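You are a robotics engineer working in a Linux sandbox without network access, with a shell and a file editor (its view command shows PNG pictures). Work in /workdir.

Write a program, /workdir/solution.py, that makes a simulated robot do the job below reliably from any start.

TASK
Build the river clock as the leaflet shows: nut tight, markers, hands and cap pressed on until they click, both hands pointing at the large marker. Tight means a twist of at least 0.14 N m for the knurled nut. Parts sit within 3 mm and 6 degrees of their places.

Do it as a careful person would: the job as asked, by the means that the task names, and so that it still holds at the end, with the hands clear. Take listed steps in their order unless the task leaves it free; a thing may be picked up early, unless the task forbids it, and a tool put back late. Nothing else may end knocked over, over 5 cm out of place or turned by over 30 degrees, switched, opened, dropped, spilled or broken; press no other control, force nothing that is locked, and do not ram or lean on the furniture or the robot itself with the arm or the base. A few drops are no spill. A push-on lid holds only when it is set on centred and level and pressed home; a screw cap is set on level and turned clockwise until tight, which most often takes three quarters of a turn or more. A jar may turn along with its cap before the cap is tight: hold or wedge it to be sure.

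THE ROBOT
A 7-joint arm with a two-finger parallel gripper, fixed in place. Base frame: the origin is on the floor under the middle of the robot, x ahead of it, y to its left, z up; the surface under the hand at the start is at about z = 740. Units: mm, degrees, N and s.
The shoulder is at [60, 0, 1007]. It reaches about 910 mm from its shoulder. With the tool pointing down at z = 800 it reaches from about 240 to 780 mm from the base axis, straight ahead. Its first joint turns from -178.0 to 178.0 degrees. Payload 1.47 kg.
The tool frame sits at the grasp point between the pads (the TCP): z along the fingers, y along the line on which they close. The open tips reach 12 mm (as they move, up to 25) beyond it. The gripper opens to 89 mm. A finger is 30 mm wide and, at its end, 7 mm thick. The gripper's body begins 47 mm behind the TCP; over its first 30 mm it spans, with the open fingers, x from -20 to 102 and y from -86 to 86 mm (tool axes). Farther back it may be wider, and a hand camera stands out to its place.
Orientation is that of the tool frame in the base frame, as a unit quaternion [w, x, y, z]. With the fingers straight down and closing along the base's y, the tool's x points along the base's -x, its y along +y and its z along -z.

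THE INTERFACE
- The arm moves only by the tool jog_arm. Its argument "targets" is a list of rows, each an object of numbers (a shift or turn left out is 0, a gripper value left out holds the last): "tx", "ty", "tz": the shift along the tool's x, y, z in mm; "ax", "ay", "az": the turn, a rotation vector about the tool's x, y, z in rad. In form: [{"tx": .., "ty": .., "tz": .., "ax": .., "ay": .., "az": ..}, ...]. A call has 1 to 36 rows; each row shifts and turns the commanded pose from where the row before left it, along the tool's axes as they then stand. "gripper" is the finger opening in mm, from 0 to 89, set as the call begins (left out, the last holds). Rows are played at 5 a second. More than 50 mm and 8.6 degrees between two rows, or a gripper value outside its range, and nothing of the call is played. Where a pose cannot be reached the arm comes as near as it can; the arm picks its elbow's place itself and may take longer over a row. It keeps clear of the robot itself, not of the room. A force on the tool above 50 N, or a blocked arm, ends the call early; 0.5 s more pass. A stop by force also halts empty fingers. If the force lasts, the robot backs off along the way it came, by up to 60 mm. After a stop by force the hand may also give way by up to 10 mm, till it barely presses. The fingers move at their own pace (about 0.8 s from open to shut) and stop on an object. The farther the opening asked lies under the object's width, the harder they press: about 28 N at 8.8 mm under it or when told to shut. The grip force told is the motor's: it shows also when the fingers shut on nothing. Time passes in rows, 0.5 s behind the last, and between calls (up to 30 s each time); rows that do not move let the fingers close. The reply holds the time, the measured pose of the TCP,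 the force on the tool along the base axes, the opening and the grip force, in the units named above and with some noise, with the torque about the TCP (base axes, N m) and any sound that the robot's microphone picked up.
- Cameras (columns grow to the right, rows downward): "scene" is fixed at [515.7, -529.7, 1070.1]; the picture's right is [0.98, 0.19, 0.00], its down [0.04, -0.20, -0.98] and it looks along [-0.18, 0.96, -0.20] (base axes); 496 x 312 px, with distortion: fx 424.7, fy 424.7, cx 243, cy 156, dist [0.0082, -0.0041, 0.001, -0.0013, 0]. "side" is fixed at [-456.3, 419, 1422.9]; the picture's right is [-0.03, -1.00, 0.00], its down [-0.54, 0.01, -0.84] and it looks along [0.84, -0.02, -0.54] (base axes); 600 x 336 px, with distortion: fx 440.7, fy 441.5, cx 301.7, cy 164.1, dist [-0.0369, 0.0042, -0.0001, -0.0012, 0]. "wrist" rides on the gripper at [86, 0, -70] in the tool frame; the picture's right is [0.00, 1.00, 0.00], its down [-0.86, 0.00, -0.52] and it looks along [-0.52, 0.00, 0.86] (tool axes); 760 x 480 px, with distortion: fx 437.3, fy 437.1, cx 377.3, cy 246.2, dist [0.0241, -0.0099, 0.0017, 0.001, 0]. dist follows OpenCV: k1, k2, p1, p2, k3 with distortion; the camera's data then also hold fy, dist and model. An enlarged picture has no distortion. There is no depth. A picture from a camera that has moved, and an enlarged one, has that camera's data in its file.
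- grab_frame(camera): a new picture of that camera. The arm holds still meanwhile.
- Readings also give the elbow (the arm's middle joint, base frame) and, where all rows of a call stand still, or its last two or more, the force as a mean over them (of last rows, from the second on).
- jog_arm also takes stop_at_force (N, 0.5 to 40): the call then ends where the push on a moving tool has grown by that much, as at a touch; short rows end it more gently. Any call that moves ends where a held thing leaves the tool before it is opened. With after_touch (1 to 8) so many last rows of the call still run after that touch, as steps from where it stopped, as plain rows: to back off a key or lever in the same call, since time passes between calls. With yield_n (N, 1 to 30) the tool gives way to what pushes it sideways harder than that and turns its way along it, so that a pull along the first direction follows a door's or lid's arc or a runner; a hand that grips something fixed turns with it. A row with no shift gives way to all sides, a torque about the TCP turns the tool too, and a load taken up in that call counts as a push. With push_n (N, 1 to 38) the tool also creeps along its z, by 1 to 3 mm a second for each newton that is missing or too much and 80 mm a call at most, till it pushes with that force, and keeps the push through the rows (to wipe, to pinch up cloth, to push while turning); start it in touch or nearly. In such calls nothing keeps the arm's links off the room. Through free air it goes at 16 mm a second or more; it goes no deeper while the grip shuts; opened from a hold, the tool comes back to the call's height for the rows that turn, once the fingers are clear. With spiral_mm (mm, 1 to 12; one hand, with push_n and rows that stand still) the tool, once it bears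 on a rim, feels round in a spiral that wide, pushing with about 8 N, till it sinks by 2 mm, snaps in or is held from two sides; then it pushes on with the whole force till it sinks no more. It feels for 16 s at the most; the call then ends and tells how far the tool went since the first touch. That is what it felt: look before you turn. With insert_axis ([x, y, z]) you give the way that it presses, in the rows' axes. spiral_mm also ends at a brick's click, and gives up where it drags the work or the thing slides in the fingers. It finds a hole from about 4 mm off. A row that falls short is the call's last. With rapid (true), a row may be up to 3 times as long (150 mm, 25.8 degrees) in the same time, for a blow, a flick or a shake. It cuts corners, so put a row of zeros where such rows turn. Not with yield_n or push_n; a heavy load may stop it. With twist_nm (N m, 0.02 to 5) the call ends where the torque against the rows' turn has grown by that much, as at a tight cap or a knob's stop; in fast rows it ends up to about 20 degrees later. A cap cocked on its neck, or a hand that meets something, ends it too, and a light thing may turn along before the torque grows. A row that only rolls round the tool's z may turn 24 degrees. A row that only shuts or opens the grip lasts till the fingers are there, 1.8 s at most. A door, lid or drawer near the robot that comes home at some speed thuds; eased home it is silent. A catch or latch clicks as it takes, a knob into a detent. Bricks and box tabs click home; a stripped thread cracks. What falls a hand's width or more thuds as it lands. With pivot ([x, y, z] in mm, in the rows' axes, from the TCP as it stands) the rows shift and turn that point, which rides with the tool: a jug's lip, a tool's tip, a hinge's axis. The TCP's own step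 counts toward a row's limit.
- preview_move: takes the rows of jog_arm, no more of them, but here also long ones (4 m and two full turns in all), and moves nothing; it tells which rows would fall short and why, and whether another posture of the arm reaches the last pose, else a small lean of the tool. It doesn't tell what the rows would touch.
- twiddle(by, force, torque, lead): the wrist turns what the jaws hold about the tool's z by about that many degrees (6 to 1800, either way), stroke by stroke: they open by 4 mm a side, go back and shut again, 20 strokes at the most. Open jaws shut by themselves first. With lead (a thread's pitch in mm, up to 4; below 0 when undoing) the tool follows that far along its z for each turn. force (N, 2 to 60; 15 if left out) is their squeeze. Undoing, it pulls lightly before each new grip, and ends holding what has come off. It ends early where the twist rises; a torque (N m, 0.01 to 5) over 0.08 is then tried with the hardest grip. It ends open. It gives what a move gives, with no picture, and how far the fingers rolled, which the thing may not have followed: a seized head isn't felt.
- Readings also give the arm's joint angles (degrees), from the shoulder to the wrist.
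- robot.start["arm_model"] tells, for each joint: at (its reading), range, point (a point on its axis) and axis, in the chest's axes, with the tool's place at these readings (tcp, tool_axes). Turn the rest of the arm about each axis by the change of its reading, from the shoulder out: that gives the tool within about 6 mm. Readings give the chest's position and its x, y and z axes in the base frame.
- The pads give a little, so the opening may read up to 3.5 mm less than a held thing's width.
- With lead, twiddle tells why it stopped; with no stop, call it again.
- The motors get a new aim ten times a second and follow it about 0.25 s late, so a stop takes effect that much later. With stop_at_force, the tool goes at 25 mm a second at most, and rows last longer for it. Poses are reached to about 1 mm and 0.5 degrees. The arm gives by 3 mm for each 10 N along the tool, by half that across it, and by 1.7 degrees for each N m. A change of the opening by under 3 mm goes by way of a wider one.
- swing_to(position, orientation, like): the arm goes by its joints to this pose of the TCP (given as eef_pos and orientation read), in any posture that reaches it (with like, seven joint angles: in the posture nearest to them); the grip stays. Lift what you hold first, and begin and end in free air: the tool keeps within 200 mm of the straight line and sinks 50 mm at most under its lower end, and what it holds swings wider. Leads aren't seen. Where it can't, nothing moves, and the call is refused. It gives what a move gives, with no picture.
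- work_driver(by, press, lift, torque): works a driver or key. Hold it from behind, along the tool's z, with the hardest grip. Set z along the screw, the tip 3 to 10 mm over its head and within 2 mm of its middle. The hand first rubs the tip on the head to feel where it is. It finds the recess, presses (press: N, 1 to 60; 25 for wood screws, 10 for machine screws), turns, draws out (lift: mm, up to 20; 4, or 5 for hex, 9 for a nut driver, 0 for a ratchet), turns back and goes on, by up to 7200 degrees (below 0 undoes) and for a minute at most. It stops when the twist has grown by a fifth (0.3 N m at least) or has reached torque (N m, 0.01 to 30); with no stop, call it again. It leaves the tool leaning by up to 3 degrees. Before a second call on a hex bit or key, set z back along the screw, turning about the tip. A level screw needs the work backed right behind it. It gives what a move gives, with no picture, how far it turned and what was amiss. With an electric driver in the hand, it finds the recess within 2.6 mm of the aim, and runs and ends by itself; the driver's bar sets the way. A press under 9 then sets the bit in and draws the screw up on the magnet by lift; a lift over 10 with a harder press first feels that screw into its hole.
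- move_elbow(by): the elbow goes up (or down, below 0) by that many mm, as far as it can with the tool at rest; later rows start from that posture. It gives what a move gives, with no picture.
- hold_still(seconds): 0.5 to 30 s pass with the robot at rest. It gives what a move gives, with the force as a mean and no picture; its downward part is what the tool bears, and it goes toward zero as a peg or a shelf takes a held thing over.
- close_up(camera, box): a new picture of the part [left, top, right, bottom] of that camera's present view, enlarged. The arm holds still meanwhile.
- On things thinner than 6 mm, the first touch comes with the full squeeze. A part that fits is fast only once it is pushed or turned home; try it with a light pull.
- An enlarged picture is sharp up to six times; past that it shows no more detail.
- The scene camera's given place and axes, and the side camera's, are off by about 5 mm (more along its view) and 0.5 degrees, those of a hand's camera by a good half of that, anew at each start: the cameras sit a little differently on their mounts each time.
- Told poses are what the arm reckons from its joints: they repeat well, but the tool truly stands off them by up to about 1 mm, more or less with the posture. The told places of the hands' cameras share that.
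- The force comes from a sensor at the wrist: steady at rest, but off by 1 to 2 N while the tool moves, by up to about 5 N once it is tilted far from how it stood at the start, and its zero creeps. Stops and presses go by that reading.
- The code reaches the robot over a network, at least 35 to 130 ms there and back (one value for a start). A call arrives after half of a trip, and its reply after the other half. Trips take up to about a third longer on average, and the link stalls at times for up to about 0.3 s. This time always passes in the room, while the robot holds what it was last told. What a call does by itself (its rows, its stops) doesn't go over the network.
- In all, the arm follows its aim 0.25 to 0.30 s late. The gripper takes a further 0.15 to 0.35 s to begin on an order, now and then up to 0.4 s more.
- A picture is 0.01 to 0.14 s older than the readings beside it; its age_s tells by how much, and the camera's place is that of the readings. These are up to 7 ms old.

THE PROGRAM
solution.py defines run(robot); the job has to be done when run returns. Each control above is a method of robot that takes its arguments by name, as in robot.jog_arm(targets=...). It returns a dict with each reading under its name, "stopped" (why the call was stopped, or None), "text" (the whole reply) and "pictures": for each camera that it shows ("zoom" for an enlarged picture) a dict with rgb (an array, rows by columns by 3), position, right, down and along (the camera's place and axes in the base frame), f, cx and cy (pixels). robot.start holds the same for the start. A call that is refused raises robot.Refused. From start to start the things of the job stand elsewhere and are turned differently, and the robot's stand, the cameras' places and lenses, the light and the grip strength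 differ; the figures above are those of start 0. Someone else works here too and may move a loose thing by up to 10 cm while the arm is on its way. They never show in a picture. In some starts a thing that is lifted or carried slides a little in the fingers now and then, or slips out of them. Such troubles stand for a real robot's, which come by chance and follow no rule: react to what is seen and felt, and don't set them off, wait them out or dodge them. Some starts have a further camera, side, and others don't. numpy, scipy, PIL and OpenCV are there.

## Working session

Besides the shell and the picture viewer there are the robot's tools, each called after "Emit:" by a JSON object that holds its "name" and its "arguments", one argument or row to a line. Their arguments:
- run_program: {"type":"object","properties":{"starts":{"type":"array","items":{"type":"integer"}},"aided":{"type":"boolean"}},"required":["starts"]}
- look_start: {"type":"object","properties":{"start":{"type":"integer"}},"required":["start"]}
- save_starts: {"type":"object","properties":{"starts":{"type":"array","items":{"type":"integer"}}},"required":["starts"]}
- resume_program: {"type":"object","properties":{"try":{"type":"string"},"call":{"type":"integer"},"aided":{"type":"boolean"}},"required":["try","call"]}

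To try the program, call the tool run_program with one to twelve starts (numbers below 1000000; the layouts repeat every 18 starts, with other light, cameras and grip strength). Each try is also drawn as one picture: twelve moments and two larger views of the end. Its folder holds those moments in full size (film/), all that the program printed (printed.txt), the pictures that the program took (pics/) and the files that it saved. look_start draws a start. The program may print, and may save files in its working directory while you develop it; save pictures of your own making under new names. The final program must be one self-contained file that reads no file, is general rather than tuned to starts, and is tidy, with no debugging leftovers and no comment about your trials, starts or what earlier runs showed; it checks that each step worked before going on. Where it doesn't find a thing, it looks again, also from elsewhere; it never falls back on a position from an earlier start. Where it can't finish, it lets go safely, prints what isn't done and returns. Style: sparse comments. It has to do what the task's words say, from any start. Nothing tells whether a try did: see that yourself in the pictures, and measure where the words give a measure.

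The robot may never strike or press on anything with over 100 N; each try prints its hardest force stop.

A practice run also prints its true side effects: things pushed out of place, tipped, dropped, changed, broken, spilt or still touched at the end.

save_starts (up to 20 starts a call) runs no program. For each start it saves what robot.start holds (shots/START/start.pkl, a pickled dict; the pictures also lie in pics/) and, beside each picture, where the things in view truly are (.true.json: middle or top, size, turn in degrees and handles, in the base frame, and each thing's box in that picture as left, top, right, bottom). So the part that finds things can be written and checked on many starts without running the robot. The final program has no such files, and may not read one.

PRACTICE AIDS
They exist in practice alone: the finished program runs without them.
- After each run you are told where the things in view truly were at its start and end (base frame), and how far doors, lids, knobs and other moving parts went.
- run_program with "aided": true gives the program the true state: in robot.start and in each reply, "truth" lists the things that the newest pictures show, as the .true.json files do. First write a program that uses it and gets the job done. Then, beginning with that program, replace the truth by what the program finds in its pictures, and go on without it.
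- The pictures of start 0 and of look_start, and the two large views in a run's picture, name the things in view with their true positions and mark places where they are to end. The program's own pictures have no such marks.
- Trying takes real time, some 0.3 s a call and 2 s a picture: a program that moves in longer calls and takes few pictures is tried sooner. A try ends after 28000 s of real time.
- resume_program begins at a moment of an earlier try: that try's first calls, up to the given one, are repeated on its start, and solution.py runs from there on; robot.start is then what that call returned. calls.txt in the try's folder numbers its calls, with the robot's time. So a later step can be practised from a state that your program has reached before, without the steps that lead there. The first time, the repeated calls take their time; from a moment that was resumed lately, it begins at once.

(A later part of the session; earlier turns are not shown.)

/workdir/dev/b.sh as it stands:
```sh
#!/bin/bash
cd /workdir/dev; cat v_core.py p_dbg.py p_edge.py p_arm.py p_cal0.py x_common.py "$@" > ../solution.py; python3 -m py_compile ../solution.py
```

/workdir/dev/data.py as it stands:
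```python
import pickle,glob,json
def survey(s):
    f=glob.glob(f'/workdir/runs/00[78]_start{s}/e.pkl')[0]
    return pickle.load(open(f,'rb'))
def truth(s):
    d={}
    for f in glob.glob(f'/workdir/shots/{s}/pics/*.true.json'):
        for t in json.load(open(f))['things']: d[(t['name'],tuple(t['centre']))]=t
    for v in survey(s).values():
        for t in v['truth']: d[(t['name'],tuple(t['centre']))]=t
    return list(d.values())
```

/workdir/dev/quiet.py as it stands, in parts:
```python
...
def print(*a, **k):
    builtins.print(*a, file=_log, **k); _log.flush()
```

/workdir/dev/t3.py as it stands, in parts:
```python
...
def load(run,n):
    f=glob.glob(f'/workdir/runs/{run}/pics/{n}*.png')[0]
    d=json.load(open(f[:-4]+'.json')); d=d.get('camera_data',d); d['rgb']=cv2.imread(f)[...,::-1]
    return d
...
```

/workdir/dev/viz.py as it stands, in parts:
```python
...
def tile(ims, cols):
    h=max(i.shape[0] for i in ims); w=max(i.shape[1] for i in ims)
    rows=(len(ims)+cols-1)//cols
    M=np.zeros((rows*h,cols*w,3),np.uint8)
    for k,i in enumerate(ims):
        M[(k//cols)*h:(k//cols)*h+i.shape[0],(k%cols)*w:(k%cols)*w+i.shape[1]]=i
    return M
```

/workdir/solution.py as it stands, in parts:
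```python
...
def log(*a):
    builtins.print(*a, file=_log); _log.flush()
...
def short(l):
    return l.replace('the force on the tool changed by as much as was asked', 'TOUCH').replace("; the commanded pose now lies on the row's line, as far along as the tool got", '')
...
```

View /workdir/m1.png

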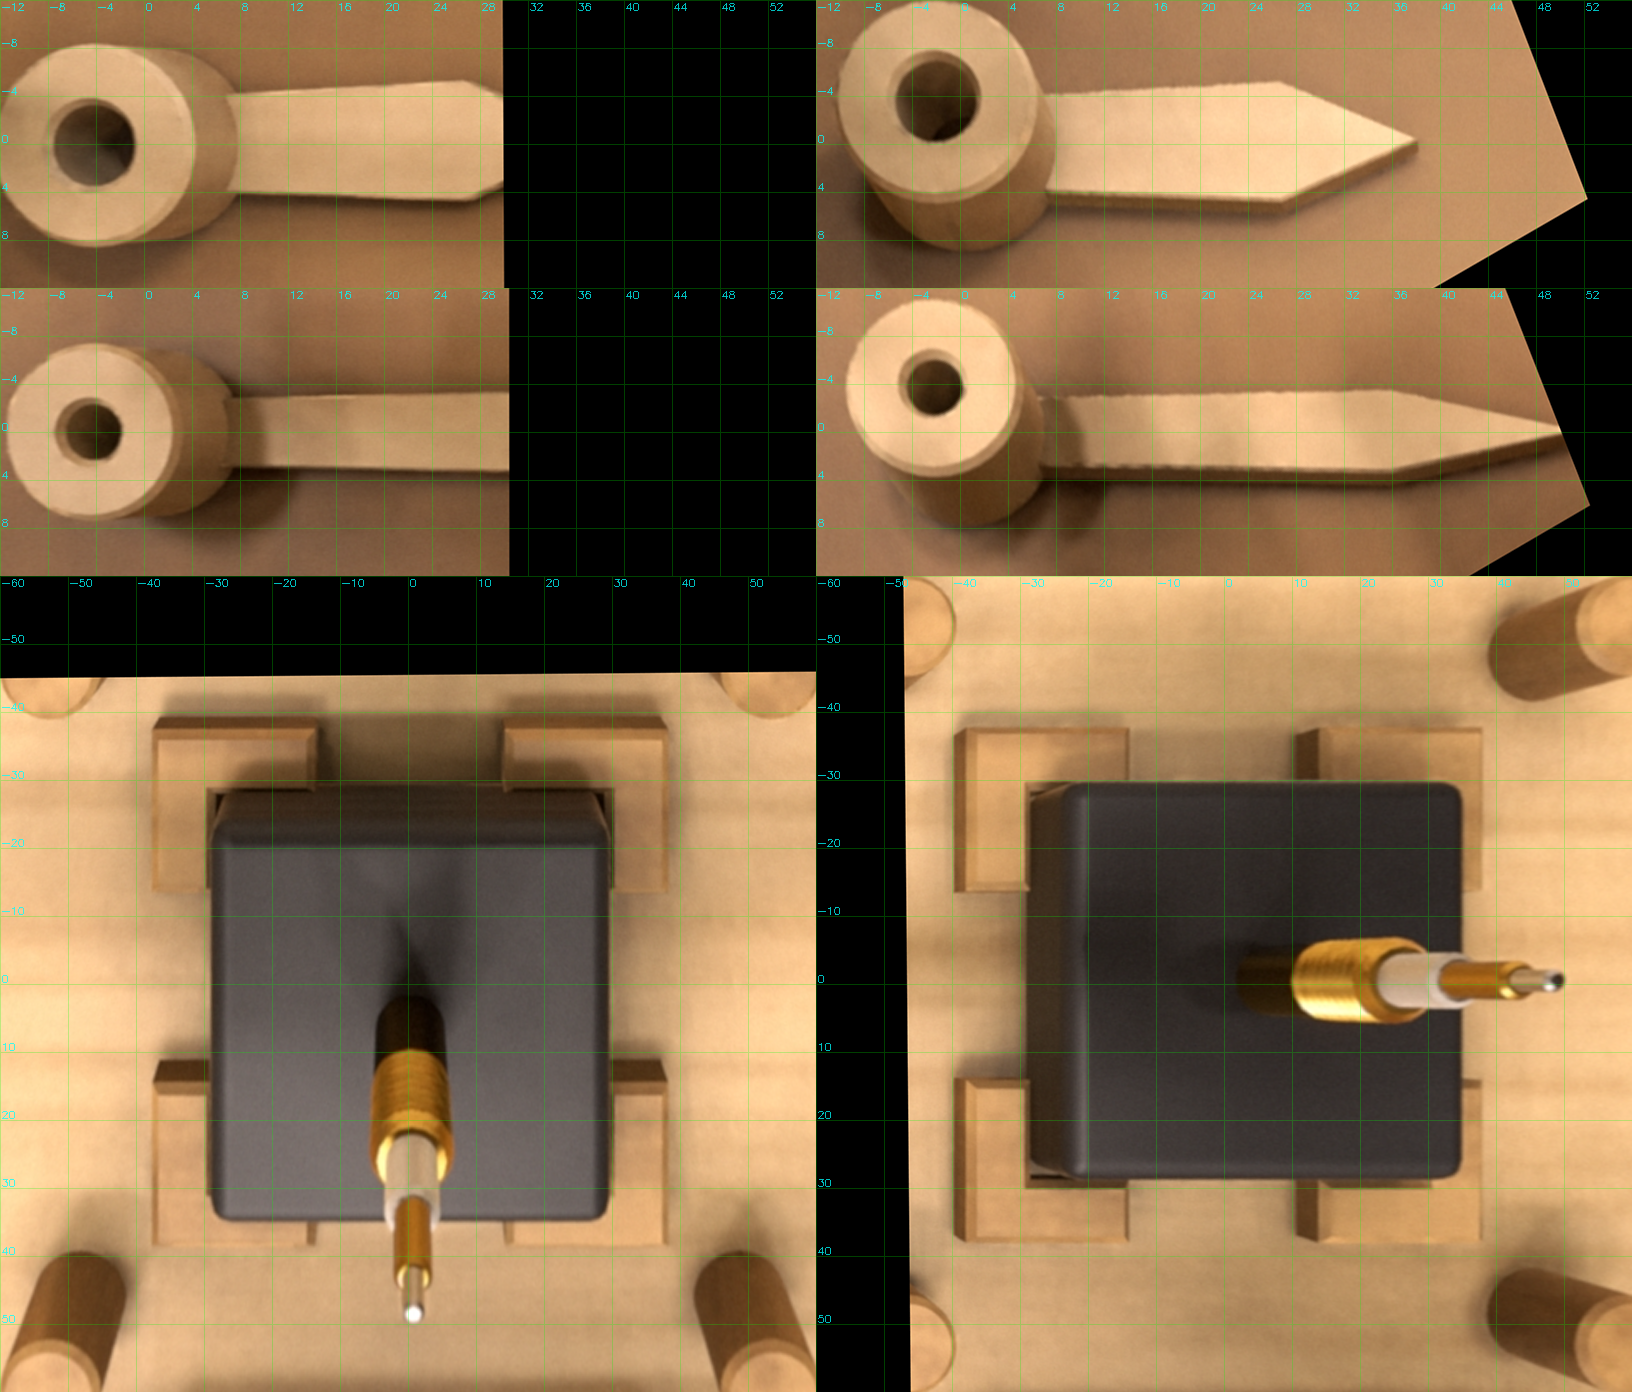

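```bash
mkdir -p /workdir/src && cd /workdir/src
cat > a_core.py <<'EOF'
"""Builds the river clock: movement, face, washer, nut, markers, hour hand, minute hand, cap."""
import math
from collections import namedtuple

import cv2
import numpy as np
from scipy import ndimage
from scipy.optimize import least_squares
from scipy.spatial.transform import Rotation

UP = np.array([0., 0., 1.])
TABLE = 740.


class Trouble(Exception):
    pass


def rot(axis, deg):
    return Rotation.from_rotvec(np.asarray(axis, float) * math.radians(deg)).as_matrix()


def rot_z(deg):
    return rot(UP, deg)


def heading(deg):
    return np.array([math.cos(math.radians(deg)), math.sin(math.radians(deg)), 0.])


def bearing(v):
    return math.degrees(math.atan2(v[1], v[0]))


def wrap(deg, period=360.):
    return (deg + period / 2) % period - period / 2


def unit(v):
    return v / np.linalg.norm(v, axis=-1, keepdims=True)


def apart(a, b):
    return np.linalg.norm((a - b)[..., :2], axis=-1)


def at_height(point, z):
    return np.array([point[0], point[1], z], float)


def ramp(values, low, high):
    return np.clip((values - low) / (high - low), 0, 1)


class View:
    """A picture with its camera; mount is the correction of the camera's place (mm) and turn (degrees)."""

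    def __init__(self, pic, tool, mount):
        self.rgb = np.ascontiguousarray(pic['rgb'], np.float32)
        self.tone = cv2.GaussianBlur(np.log(self.rgb + 20), (0, 0), .8)
        self.told = (np.array(pic['position'], float),
                     Rotation.from_matrix(np.array([pic['right'], pic['down'], pic['along']], float).T).as_matrix())
        self.f = np.array([pic['f'], pic.get('fy', pic['f'])], float)
        self.c = np.array([pic['cx'], pic['cy']], float)
        self.dist = np.array(pic.get('dist', [0] * 5), float)
        self.size = np.array(self.rgb.shape[1::-1])
        self.tool = tool
        self.correct(mount)

    def correct(self, mount):
        pos, axes = self.told
        self.pos = pos + axes @ mount[:3]
        self.axes = axes @ rot(mount[3:], 1)

    def project(self, points):
        q = (np.asarray(points) - self.pos) @ self.axes
        depth = np.maximum(q[..., 2], 1.)
        x, y = np.clip(q[..., 0] / depth, -1.6, 1.6), np.clip(q[..., 1] / depth, -1.6, 1.6)
        k1, k2, p1, p2, k3 = self.dist
        r2 = x * x + y * y
        gain = 1 + r2 * (k1 + r2 * (k2 + r2 * k3))
        return self.c + self.f * np.stack([x * gain + 2 * p1 * x * y + p2 * (r2 + 2 * x * x),
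                                           y * gain + 2 * p2 * x * y + p1 * (r2 + 2 * y * y)], -1)

    def scale(self, point):
        return self.f[0] / max((point - self.pos) @ self.axes[:, 2], 1.)

    def inside(self, pixels, margin=0.):
        return np.all((pixels >= margin) & (pixels <= self.size - 1 - margin), axis=-1)

    def sample(self, pixels, image):
        pixels = np.asarray(pixels, np.float32)
        return cv2.remap(image, pixels[..., 0], pixels[..., 1], cv2.INTER_LINEAR, borderMode=cv2.BORDER_REPLICATE)
EOF
cat > b_edge.py <<'EOF'


# Edge models are rows of a point and the edge's direction there.

def line(a, b, spacing):
    a, b = np.array(a, float), np.array(b, float)
    n = max(2, int(np.linalg.norm(b - a) / spacing))
    return np.hstack([a + (b - a) * ((np.arange(n) + .5) / n)[:, None], np.tile(unit(b - a), (n, 1))])


def chain(corners, z, spacing):
    return np.vstack([line((*a, z), (*b, z), spacing) for a, b in zip(corners, corners[1:])])


def ring(radius, z, spacing=.7, centre=(0., 0.)):
    a = np.linspace(0, 2 * np.pi, max(10, int(6 * radius / spacing)), endpoint=False)
    c, s = np.cos(a), np.sin(a)
    return np.stack([centre[0] + radius * c, centre[1] + radius * s, 0 * a + z, -s, c, 0 * a], 1)


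def placed(edges, pos, axes):
    return np.hstack([edges[:, :3] @ axes.T + pos, edges[:, 3:] @ axes.T])


def turned(sections, extra=(), spacing=.7):
    """The edges that an eye sees of a part made of (radius, bottom, top) cylinders."""
    def model(eye):
        edges = list(extra)
        for radius, low, high in sections:
            edges += [ring(radius, z, spacing) for z in (low, high)]
            if math.hypot(*eye[:2]) > 2 * radius:
                for side in (-1, 1):
                    foot = radius * heading(bearing(eye) + side * math.degrees(math.acos(radius / math.hypot(*eye[:2]))))
                    edges.append(line(foot + low * UP, foot + high * UP, spacing))
        edges = np.vstack(edges)
        points = edges[:, :3]
        rays = eye - points + 1e-6
        nearest = -(points[:, :2] * rays[:, :2]).sum(1) / (rays[:, :2] ** 2).sum(1)
        seen = np.ones(len(edges), bool)
        for radius, low, high in sections:
            ends = np.sort([(z - points[:, 2]) / rays[:, 2] for z in (low + .05, high - .05)], axis=0).clip(0, 1)
            closest = points + np.clip(nearest, *ends)[:, None] * rays
            seen &= (ends[1] <= ends[0]) | (np.hypot(*closest[:, :2].T) > radius - .01)
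        return edges[seen]
    return model


def find_edges(view, edges, reach):
    """For each model point: the picture's edge across it, the normal there and the edge's strength."""
    pixels = view.project(edges[:, :3])
    along = view.project(edges[:, :3] + .2 * edges[:, 3:]) - pixels + 1e-9
    normals = unit(along[:, ::-1] * [1, -1])
    span = max(reach * view.scale(edges[:, :3].mean(0)), 1.5)
    steps = np.arange(-math.ceil(2 * span) - 4, math.ceil(2 * span) + 5) / 2
    strip = view.sample(pixels[:, None] + steps[:, None] * normals[:, None], view.tone)
    strength = np.linalg.norm(ndimage.gaussian_filter1d(strip, 1.5, axis=1, order=1), axis=2)
    peak = (strength >= np.roll(strength, 1, 1)) & (strength > np.roll(strength, -1, 1)) & (np.abs(steps) <= span)
    best = np.clip(np.argmax(peak * np.sqrt(strength) * np.exp(-(steps / span) ** 2), 1), 1, len(steps) - 2)
    rows = np.arange(len(edges))
    low, top, high = (strength[rows, best + k] for k in (-1, 0, 1))
    offset = steps[best] + .25 * np.clip((high - low) / np.maximum(2 * top - low - high, 1e-9), -1, 1)
    return pixels + offset[:, None] * normals, normals, top * peak[rows, best] * view.inside(pixels, 3)


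Fit = namedtuple('Fit', 'pos axes share count')


def fit_edges(views, model, pos, axes, spread, reaches=(2.5, 1.2, .6, .4), frame=np.eye(3)):
    """Shift and turn a model, by about spread (mm and degrees along frame), onto the edges in the pictures."""
    spread = np.array(spread, float)
    free = np.eye(6)[spread > 0] * spread

    def pose(x):
        change = x @ free
        return pos + frame @ change[:3], rot(frame @ change[3:], 1) @ axes

    x = np.zeros(len(free))
    for reach in reaches:
        p, r = pose(x)
        marks = []
        for view in views:
            edges = model((view.pos - p) @ r)
            found, normals, strength = find_edges(view, placed(edges, p, r), reach)
            weight = np.sqrt(np.minimum(strength / (np.percentile(strength, 60) + 1e-6), 1))
            marks.append((view, edges[:, :3], found, normals / view.scale(p), weight, strength))

        def offsets(y):
            q, s = pose(y)
            return np.concatenate([((v.project(e @ s.T + q) - f) * n).sum(1) for v, e, f, n, _, _ in marks])

        weights = np.concatenate([m[4] for m in marks])
        x = least_squares(lambda y: np.r_[offsets(y) * weights, y * reach / 4], x, loss='cauchy', f_scale=reach / 4, max_nfev=8).x
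    strength = np.concatenate([m[5] for m in marks])
    grain = max(.25, .7 / views[0].scale(pos))
    good = (np.abs(offsets(x)) < grain) * ramp(strength, .004, .012)
    return Fit(*pose(x), float(good.mean()), len(good))
EOF
cat > c_map.py <<'EOF'


def tip_reach(width):
    return math.sqrt(55. ** 2 - (width / 2 - 9) ** 2) - 30.


def clear_of_fingers(view):
    mask = np.ones(view.rgb.shape[:2], np.uint8)
    pos, axes, width = view.tool
    section = ((-2, 2), (9, 2), (17, -9), (-2, -60), (45, -60))
    for side in (-1, 1):
        corners = np.array([(x, side * (width / 2 + y), tip_reach(width) + z) for x in (-17, 17) for y, z in section])
        cv2.fillConvexPoly(mask, cv2.convexHull(view.project(pos + corners @ axes.T).astype(np.int32)), 0)
    return cv2.erode(mask, np.ones((9, 9), np.uint8)).astype(np.float32)


def bench_colour(view):
    """Logarithm of the commonest warm colour in the picture."""
    logs = np.log(cv2.GaussianBlur(view.rgb, (0, 0), 1.5)[::4, ::4].reshape(-1, 3) + 4)
    logs = logs[logs[:, 0] - logs[:, 2] >= min(.35, np.percentile(logs[:, 0] - logs[:, 2], 90))]
    colour = np.median(logs, 0)
    for _ in range(4):
        off = logs - colour
        off = np.abs(off - .7 * off.mean(1, keepdims=True)).max(1)
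        colour = np.median(logs[off <= max(.09, off.min())], 0)
    return colour


def tints(view, colour):
    """Brightness, green over red and blue over green, all against the bench."""
    logs = np.log(cv2.GaussianBlur(view.rgb, (0, 0), .8) + 4) - colour.astype(np.float32)
    return np.dstack([logs.mean(2), logs[..., 1] - logs[..., 0], logs[..., 2] - logs[..., 1]])


def light(t):
    return t[..., 0]


def bench(t):
    return ramp(np.hypot(t[..., 1], .6 * t[..., 2]), .08, .04)


def pale(t):
    return ramp(t[..., 1], .025, .06) * ramp(t[..., 2], .3, .2) * ramp(t[..., 0], -.05, .15)


def walnut(t):
    return ramp(t[..., 1], -.01, -.04)


def grey(t):
    return ramp(t[..., 1], .1, .18) * ramp(t[..., 2], .1, .22) * ramp(t[..., 2], .75, .55)


def black(t):
    return grey(t) * ramp(t[..., 0], .25, .05)


def white(t):
    return grey(t) * ramp(t[..., 0], 0., .25)


def red(t):
    return ramp(t[..., 1], -.18, -.3)


def blue(t):
    return ramp(t[..., 2], .45, .65) * ramp(t[..., 1], .35, .55)


def shiny(t):
    return np.maximum(ramp(t[..., 2], -.1, -.3), ramp(t[..., 1], .14, .22) * ramp(t[..., 0], .2, .4))


def wooden(t):
    return np.maximum(bench(t), pale(t)) * (1 - shiny(t))


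def box(x0, x1, y0, y1):
    return lambda x, y: (x >= x0) & (x <= x1) & (y >= y0) & (y <= y1)


def band(inner, outer, centres=((0., 0.),)):
    return lambda x, y: np.any([np.abs(np.hypot(x - c[0], y - c[1]) - (inner + outer) / 2) <= (outer - inner) / 2 for c in centres], 0)


def rim(x0, x1, y0, y1, gap, width):
    return lambda x, y: (box(x0 - gap - width, x1 + gap + width, y0 - gap - width, y1 + gap + width)(x, y)
                         & ~box(x0 - gap, x1 + gap, y0 - gap, y1 + gap)(x, y))


def grid(centre, half, step, z):
    x, y = np.meshgrid(*[np.arange(-half, half + step / 2, step)] * 2)
    return np.dstack([x + centre[0], y + centre[1], np.full_like(x, z, float)])


Pattern = namedtuple('Pattern', 'size period terms')


class Survey:
    """Pictures of the bench, laid onto level planes to search them for patterns of (colour, region, weight) terms."""

    def __init__(self, views, colour=None):
        self.views = views
        self.tints = [tints(v, bench_colour(v) if colour is None else colour) for v in views]
        self.clear = [clear_of_fingers(v) for v in views]

    def shares(self, colours, points):
        """How much of each colour the points show, trusting steep views most; and which points are seen at all."""
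        total, sums = 1e-9, [0] * len(colours)
        for view, tint, clear in zip(self.views, self.tints, self.clear):
            pixels = view.project(points)
            weight = (view.sample(pixels, clear) > .99) * view.inside(pixels, 1) * unit(view.pos - points)[..., 2] ** 6
            sample = view.sample(pixels, tint)
            total, sums = total + weight, [s + colour(sample) * weight for s, colour in zip(sums, colours)]
        return [(s / total).astype(np.float32) for s in sums], total > 1e-6

    def scores(self, pattern, points, yaws):
        step = points[0, 1, 0] - points[0, 0, 0]
        shares, _ = self.shares([term[0] for term in pattern.terms], points)
        x, y = np.meshgrid(*[np.arange(-round(pattern.size / step), round(pattern.size / step) + 1) * step] * 2)
        best, turn = np.full(points.shape[:2], -9.), np.zeros(points.shape[:2])
        for yaw in yaws:
            c, s, _ = heading(yaw)
            score = 0
            for share, (_, region, weight) in zip(shares, pattern.terms):
                kernel = region(c * x + s * y, c * y - s * x).astype(np.float32)
                score = score + cv2.filter2D(share, -1, kernel * weight / max(kernel.sum(), 1), borderType=cv2.BORDER_CONSTANT)
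            best, turn = np.maximum(best, score), np.where(score > best, yaw, turn)
        return best, turn

    def near(self, pattern, centre, reach, step, yaws):
        """Score, place and yaw of the best match within reach of centre."""
        points = grid(centre, pattern.size + reach, step, centre[2])
        score, yaw = self.scores(pattern, points, yaws)
        at = np.unravel_index(np.argmax(np.where(apart(points, centre) <= reach, score, -9)), score.shape)
        return float(score[at]), points[at], float(yaw[at])

    def find(self, pattern, centre, reach, step):
        turn = min(pattern.period, math.degrees(1.5 * step / pattern.size))
        _, pos, yaw = self.near(pattern, centre, reach, step, np.arange(0, pattern.period, turn))
        return self.near(pattern, pos, 2.5 * step, step / 3, yaw + turn * np.linspace(-1, 1, 9))

    def peaks(self, pattern, points, allowed, least, spacing, most):
        """Places of a round pattern, best first."""
        score, found = np.where(allowed, self.scores(pattern, points, [0])[0], -9), []
        while score.max() > least and len(found) < most:
            found.append(points[np.unravel_index(score.argmax(), score.shape)])
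            score[apart(points, found[-1]) < spacing] = -9
        return found
EOF
cat > d_parts.py <<'EOF'


DOTS = np.array([62 * heading(a) for a in (30, 60, 120, 150, 210, 240, 300, 330)])
CORNERS = ((1, 1), (-1, 1), (-1, -1), (1, -1))


def river(x, y):
    return (np.hypot(x, y) < 82) & (np.abs(y - 22 * np.sin(np.clip(x, -75, 75) / 38)) < 13)


def hand_pattern(tip):
    def body(x, y, grown=0):
        return band(0, 7 + grown)(x, y) | box(0, tip - 5 + 2 * grown, -3 - grown, 3 + grown)(x, y)
    return Pattern(tip + 14, 360, [(pale, band(3.5, 7), .45), (pale, box(8, tip - 12, -3, 3), .3), (pale, box(tip - 16, tip - 6, -2, 2), .25),
                                   (pale, lambda x, y: body(x, y, 8) & ~body(x, y, 4), -1.2),
                                   (pale, box(tip + 1, tip + 9, -2, 2), -.3), (shiny, body, -.5)])


PATTERNS = {
    'jig': Pattern(150, 360, [(red, box(-38, 38, -88, -75), .4), (pale, box(-98, 98, -70, 98), .4), (bench, rim(-100, 100, -95, 100, 2, 10), .2)]),
    'leaflet': Pattern(252, 360, [(white, box(-208, 208, 1, 9), .45), (bench, box(-208, 208, -11, -2), .25),
                                  (bench, lambda x, y: box(213, 250, -4, 5)(np.abs(x), y), .15),
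                                  (white, lambda x, y: box(170, 208, 1, 9)(np.abs(x), y), .15)]),
    'face': Pattern(100, 360, [(blue, river, .5), (walnut, lambda x, y: (np.hypot(x, y) < 82) & (y > -72) & (np.abs(y) > 42), .3),
                               (wooden, lambda x, y: (np.hypot(x, y) < 96) & ((np.hypot(x, y) > 87) | (y < -76)), .2)]),
    'dots': Pattern(72, 360, [(light, band(0, 2, DOTS), 1), (light, band(3.5, 6, DOTS), -1),
                              (light, band(4.2, 5.5, [(0, 62)]), -.2), (light, band(4.2, 5.5, [(0, -62)]), .2)]),
    'block': Pattern(115, 180, [(pale, box(-99, 99, -21, 21), .5), (bench, box(-100, 100, 24, 32), .2), (bench, box(-100, 100, -32, -24), .2),
                                (bench, lambda x, y: box(102, 110, -22, 22)(np.abs(x), y), .1), (pale, rim(-100, 100, -22, 22, 4, 8), -.5)]),
    'movement': Pattern(62, 90, [(black, box(-27, 27, -27, 27), .6), (wooden, rim(-28, 28, -28, 28, 1, 7), .2),
                                 (wooden, rim(-28, 28, -28, 28, 8, 8), .2)]),
    'washer': Pattern(20, 1, [(grey, band(7, 11.5), 1), (grey, band(0, 3.5), -.4), (wooden, band(15, 20), .8)]),
    'nut': Pattern(20, 1, [(shiny, band(6.5, 10.5), 1), (shiny, band(0, 3), -.5), (shiny, band(15, 19), -1)]),
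    'stud': Pattern(20, 1, [(shiny, band(0, 5.5), 1), (shiny, band(11, 15), -1), (wooden, band(13, 19), .3)]),
    'hub': Pattern(16, 1, [(pale, band(3.5, 6.5), 1), (pale, band(11, 15), -1.3), (shiny, band(0, 7), -.5)]),
    'hour hand': hand_pattern(38),
    'minute hand': hand_pattern(51),
}

SHAFT = [(5, 33, 43.5), (3, 45, 54), (2, 54, 63), (1.1, 63, 68)]


def movement_edges(eye):
    """The shaft and the case's silhouette."""
    sides = [placed(line((28, -23, 0), (28, 23, 0), 1.), UP * (.7 if eye @ heading(a) > 28 else 17.), rot_z(a)) for a in (0, 90, 180, 270)]
    return turned(SHAFT, sides, .5)(eye)


def jig_edges(_):
    bracket = [(13.7, 29.7), (13.7, 37.7), (37.7, 37.7), (37.7, 13.7), (29.7, 13.7)]
    return np.vstack([chain([(a * x, b * y) for x, y in bracket], 6, 1.5) for a, b in CORNERS]
                     + [ring(7, 17.5, 1.5, (50 * a, 50 * b)) for a, b in CORNERS])


def blade(root, shoulder, tip):
    return chain([root, shoulder, (tip, 0), (shoulder[0], -shoulder[1]), (root[0], -root[1])], 2, 1.)


# tips: how far above the part's foot the finger tips take it.
Shape = namedtuple('Shape', 'width height tips sections edges')


def round_shape(sections, tips, *extra):
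    return Shape(2 * max(s[0] for s in sections), sections[-1][2], tips, sections, turned(sections, extra))


SHAPES = {
    'movement': Shape(56, 18, 8, [], movement_edges),
    'washer': round_shape([(12.5, 0, 2)], -2, ring(5.5, 2)),
    'nut': round_shape([(11, 0, 9)], 2, ring(5.3, 9)),
    'small marker': round_shape([(3.8, .4, 7), (6, 7, 16.3)], 9, ring(5.3, 17)),
    'large marker': round_shape([(5.8, .4, 7), (8, 7, 16.3)], 9, ring(7.3, 17)),
    'cap': round_shape([(6, 0, 8.7)], 1.5, ring(5.2, 9.5), ring(1.4, 0)),
    'hour hand': round_shape([(8, 0, 7.8)], 1.5, ring(3.3, 8), blade((8, 4), (26.6, 5), 38)),
    'minute hand': round_shape([(7, 0, 7.8)], 1.5, ring(2.3, 8), blade((7, 2.9), (36, 3.4), 51)),
}
SHAPES['stud'] = SHAPES['large marker']
STUDS = ('small marker', 'large marker', 'cap')
HANDS = ('hour hand', 'minute hand')

# Obstacles are upright prisms: x, y, half length, half width, corner radius, height.
SOLIDS = {
    'jig': [(0, 3, 100, 97.5, 0, 0), (0, -81.5, 40, 6.5, 0, 27)] + [(50 * a, 50 * b, 0, 0, 7, 18) for a, b in CORNERS]
           + [(26 * a, 26 * b, 12, 12, 0, 6) for a, b in CORNERS],
    'leaflet': [(0, 100 + 6.5 * k, 214, 102 - 6.5 * k, 0, 27 * (k + 1)) for k in range(10)],
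    'block': [(0, 0, 101, 23, 0, 17)],
    'rest': [(0, 0, 50, 62, 0, 24)],
    'face': [(0, 0, 0, 0, 85, 14)],
    'movement': [(0, 0, 28, 28, 0, 18), (0, 0, 0, 0, 6, 74)],
    'hour hand': [(0, 0, 0, 0, 8, 8), (21, 0, 17, 5, 0, 2)],
    'minute hand': [(0, 0, 0, 0, 7, 8), (27, 0, 24, 4, 0, 2)],
}


class Thing:
    """pos is the middle of the foot; the axes' z runs from foot to top and their x along a hand's blade."""

    def __init__(self, kind, pos, axes=np.eye(3)):
        self.kind, self.pos, self.axes = kind, np.array(pos, float), axes
        self.fitted = False

    @property
    def yaw(self):
        return bearing(self.axes[:, 0])

    @property
    def middle(self):
        return self.pos + self.axes[:, 2] * SHAPES[self.kind].height / 2

    @property
    def standing(self):
        return self.axes[2, 2] > .9

    def spot(self, x, y, z=0.):
        return self.pos + self.axes @ [x, y, z]

    def solids(self):
        """Rows of x, y, yaw, half length, half width, corner radius, top."""
        if self.kind in SOLIDS:
            return [(*self.spot(x, y)[:2], self.yaw, *size, self.pos[2] + top) for x, y, *size, top in SOLIDS[self.kind]]
        shape = SHAPES[self.kind]
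        if abs(self.axes[2, 2]) > .9:
            return [(*self.middle[:2], 0, 0, 0, shape.width / 2, self.middle[2] + shape.height / 2)]
        return [(*self.middle[:2], bearing(self.axes[:, 2]), shape.height / 2, shape.width / 2, 0, self.middle[2] + shape.width / 2)]


def gaps(things, points):
    """For each point and solid: the level distance between them, and how far the point lies under the solid's top."""
    x, y, yaw, length, width, radius, top = np.array([s for thing in things for s in thing.solids()]).T
    c, s = np.cos(np.radians(yaw)), np.sin(np.radians(yaw))
    dx, dy = points[:, :1] - x, points[:, 1:2] - y
    along, across = np.abs(c * dx + s * dy) - length, np.abs(c * dy - s * dx) - width
    distance = np.hypot(np.maximum(along, 0), np.maximum(across, 0)) + np.minimum(np.maximum(along, across), 0) - radius
    return distance, top - points[:, 2:]


def shell(xs, ys, zs, step):
    points = np.stack(np.meshgrid(*[np.linspace(a, b, 1 + math.ceil((b - a) / step)) for a, b in (xs, ys, zs)]), -1).reshape(-1, 3)
    return points[((points == points.min(0)) | (points == points.max(0))).any(1)]


BODY = np.vstack([shell((-20, 37), (-52, 52), (-150, -48), 21), shell((37, 110), (-45, 45), (-102, -62), 21),
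                  shell((-56, -20), (-25, 25), (-124, -87), 25), shell((-45, 45), (-45, 45), (-300, -150), 45)])


def tool_points(width):
    tip = tip_reach(width)
    knuckle = min(52, 86 - width / 2)
    section = [(0, tip), (3.5, tip), (7, tip), (7, tip - 9), (14, tip - 10), (14, tip - 22), (14, tip - 35), (30, tip - 42),
               (knuckle, -44), (knuckle, -60)]
    return np.vstack([BODY, [(x, side * (width / 2 + y), z) for x in np.linspace(-15, 15, 7) for y, z in section for side in (-1, 1)]])
EOF
cat > e_arm.py <<'EOF'


def upright(yaw, lean=0.):
    """Tool pointing down with its camera toward yaw; lean swings the fingers toward that side."""
    return rot_z(yaw) @ np.diag([1., -1., -1.]) @ rot([0, 1, 0], lean)


def yaw_and_lean(axes):
    yaw = bearing(axes[:, 1]) + 90
    return yaw, math.degrees(math.atan2(axes[:, 2] @ heading(yaw), -axes[2, 2]))


def sideways(yaw, dip, side):
    """Tool pointing along yaw, dipped, closing up and down; camera on its left (side 1) or right."""
    z = heading(yaw) * math.cos(math.radians(dip)) - UP * math.sin(math.radians(dip))
    x = side * heading(yaw + 90)
    return np.array([x, np.cross(z, x), z]).T


class Kinematics:
    def __init__(self, start):
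        model = start['arm_model']
        chest, origin = np.array(start['chest axes'], float).T, np.array(start['chest position'], float)
        self.zero, self.limits = np.array(model['at'], float), np.array(model['range'], float)
        self.points = np.array(model['point']) @ chest.T + origin
        self.axes = unit(np.array(model['axis']) @ chest.T)
        self.tcp = chest @ model['tcp'] + origin
        self.tool = Rotation.from_matrix(chest @ np.array(model['tool_axes']).T).as_matrix()
        self.cross = [np.cross(np.eye(3), a) for a in self.axes]
        self.shoulder = self.points[1]

    def forward(self, joints):
        turn, shift, points, axes = np.eye(3), np.zeros(3), np.zeros((7, 3)), np.zeros((7, 3))
        for i, a in enumerate(np.radians(joints - self.zero)):
            points[i], axes[i], k = turn @ self.points[i] + shift, turn @ self.axes[i], self.cross[i]
            turn = turn @ (np.eye(3) + math.sin(a) * k + (1 - math.cos(a)) * k @ k)
            shift = points[i] - turn @ self.points[i]
        return turn @ self.tcp + shift, turn @ self.tool, points, axes

    def solve(self, pos, axes, seed):
        """Joint angles near the seed with the elbow up, or None."""
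        joints = np.array(seed, float)
        for step in range(45):
            p, r, points, directions = self.forward(joints)
            error = np.r_[(pos - p) / 300, Rotation.from_matrix(axes @ r.T).as_rotvec()]
            if step > 8 and np.abs(error).max() < 1e-3:
                return joints
            jac = np.vstack([np.cross(directions, p - points).T / 300, directions.T])
            inverse = jac.T @ np.linalg.inv(jac @ jac.T + 1e-4 * np.eye(6))
            change = inverse @ error
            if step < 12:
                change -= (np.eye(7) - inverse @ jac)[2] * math.radians(joints[2]) * .7
            change *= min(1., .4 / max(np.abs(change).max(), 1e-9))
            joints = np.clip(joints + np.degrees(change), self.limits[:, 0] + 6, self.limits[:, 1] - 6)
        return None

    def azimuth(self, pos):
        return bearing(pos - self.shoulder)

    def posture(self, pos, axes):
        azimuth = self.azimuth(pos - 200 * axes[:, 2])
        if abs(axes[2, 1]) < .5:
            return self.solve(pos, axes, [azimuth, 10, 0, 100, 0, 60, wrap(azimuth - yaw_and_lean(axes)[0])])
        across = wrap(bearing(axes[:, 2]) - azimuth)
        side = np.sign(np.cross(axes[:, 2], axes[:, 0])[2])
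        return self.solve(pos, axes, [azimuth, 30, 0, 130, math.copysign(180 - abs(across), across), 75, 80 * side])

    def reaches(self, pos, axes):
        return self.posture(pos + 20 * heading(self.azimuth(pos)), axes) is not None


class Arm:
    def __init__(self, robot):
        self.robot, self.kin = robot, Kinematics(robot.start)
        self.mount = np.zeros(6)
        self.sounds = ''
        self.read(robot.start)
        self.aim = self.pos, self.axes
        self.lens = self.look()
        self.lens_place = (self.lens.pos - self.pos) @ self.axes, self.axes.T @ self.lens.axes

    def read(self, reply):
        w, x, y, z = reply['orientation']
        self.pos, self.axes = np.array(reply['eef_pos'], float), Rotation.from_quat([x, y, z, w]).as_matrix()
        self.force = np.array(reply.get('mean force', reply['wrist_force']), float)
        self.torque = np.array(reply['torque'], float)
        self.width = reply['grip_width']
        self.sounds += str(reply.get('heard') or '')
        self.reply = reply

    def jog(self, poses, step=45., turn=8.5, rest=0, **options):
        """Straight lines through the poses; False if the arm stopped or fell short."""
        rows, (p, r) = [], self.aim
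        for pos, axes in poses:
            spin = Rotation.from_matrix(r.T @ axes).as_rotvec()
            n = max(1, math.ceil(max(np.linalg.norm(pos - p) / step, np.degrees(np.linalg.norm(spin)) / turn)))
            for _ in range(n):
                rows.append(dict(zip(('tx', 'ty', 'tz', 'ax', 'ay', 'az'), map(float, np.r_[(pos - p) @ r, spin] / n))))
                r = r @ Rotation.from_rotvec(spin / n).as_matrix()
            p = pos
        rows += [{'tx': 0.}] * rest
        self.aim = np.array(p, float), r
        for first in range(0, len(rows), 36):
            self.read(self.robot.jog_arm(targets=rows[first:first + 36], **options))
            if self.reply['stopped'] or 'out of reach' in self.reply['text']:
                self.aim = self.pos, self.axes
                return False
        return True

    def move(self, pos, axes=None, **options):
        return self.jog([(np.array(pos, float), self.aim[1] if axes is None else axes)], **options)

    def rise(self, height, **options):
        return self.move(self.aim[0] + height * UP, **options)

    def grip(self, width, rest=1):
        self.jog([], rest=rest, gripper=float(np.clip(width, 0, 89)))
        return self.width

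    def swing(self, pos, axes):
        joints = self.kin.posture(pos, axes)
        if joints is None:
            return False
        x, y, z, w = Rotation.from_matrix(axes).as_quat()
        try:
            self.read(self.robot.swing_to(position=[float(v) for v in pos], orientation=[float(v) for v in (w, x, y, z)],
                                          like=[float(v) for v in joints]))
        except self.robot.Refused:
            return False
        self.aim = self.pos, self.axes
        return not self.reply['stopped']

    def look(self):
        return View(self.robot.grab_frame(camera='wrist')['pictures']['wrist'], (self.pos, self.axes, self.width), self.mount)

    def close_up(self, point, half):
        """Enlarged picture that holds a ball of that radius round the point."""
        lens = self.lens
        lens.told = self.pos + self.axes @ self.lens_place[0], self.axes @ self.lens_place[1]
        lens.correct(self.mount)
        span = np.minimum(np.array([lens.size[0] / lens.size[1], 1.]) * half * lens.scale(point), lens.size / 2)
        centre = np.clip(lens.project(point), span, lens.size - span)
        reply = self.robot.close_up(camera='wrist', box=[int(round(v)) for v in np.r_[centre - span, centre + span]])
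        return View(reply['pictures']['zoom'], (self.pos, self.axes, self.width), self.mount)
EOF
cat > lab.py <<'EOF'
import time, pickle, glob, sys
for f in ('a_core','b_edge','c_map','d_parts','e_arm','f_bench','g_job'):
    if glob.glob('/workdir/src/%s.py'%f): exec(compile(open('/workdir/src/%s.py'%f).read(),f,'exec'))
sys.path.append('/workdir/dev')
from data import survey as old_survey, truth as old_truth
from viz import tile
np.set_printoptions(precision=1,suppress=True,linewidth=200)
def sviews(s,keys=('s0','s1','s2')):
    S=old_survey(s)
    return [View(S[k],(np.array(S[k]['tcp']),np.array(S[k]['R']),88.7),np.zeros(6)) for k in keys]
def start(s): return pickle.load(open(f'/workdir/shots/{s}/start.pkl','rb'))
def foot(t):
    p=np.array(t['centre'],float); p[2]=t['foot_top_z'][0]
    return p-{'hour hand':15,'minute hand':22,'clock face':5.5}.get(t['name'],0)*heading(t['yaw']+90)
EOF
cat > t1.py <<'EOF'
from lab import *
for s in range(18):
    kin=Kinematics(start(s)); out=[]
    for t in old_truth(s):
        if t['name'] in('leaflet','drilled block','drying rest'): continue
        p=foot(t); az=kin.azimuth(p)
        for lean in (0,10,20,30):
            R=upright(az,lean)
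            if kin.reaches(p+25*UP,R) and kin.reaches(p-R[:,2]*80,R): break
        if lean: out.append('%s r%.0f l%d'%(t['name'],apart(p,kin.shoulder),lean))
    print(s,out)
print(set(t['name'] for s in range(18) for t in old_truth(s)))
EOF
python3 t1.py
```

```text
0 ['hour hand r712 l10']
1 []
2 ['small hour marker r713 l10', 'minute hand r751 l20']
3 []
4 ['clock movement r752 l20', 'minute hand r780 l20']
5 []
6 []
7 ['hour hand r782 l20']
8 ['hour hand r713 l10']
9 []
10 ['minute hand r780 l20', 'center cap r709 l10']
11 ['minute hand r719 l10']
12 []
13 ['clock movement r732 l10']
14 []
15 []
16 ['clock face r714 l10', 'knurled nut r703 l10', 'minute hand r786 l30']
17 []
{'washer', 'drilled block', 'leaflet', 'hour hand', 'small hour marker', 'large hour marker', 'minute hand', 'center cap', 'clock face', 'knurled nut', 'drying rest', 'clock movement'}
```

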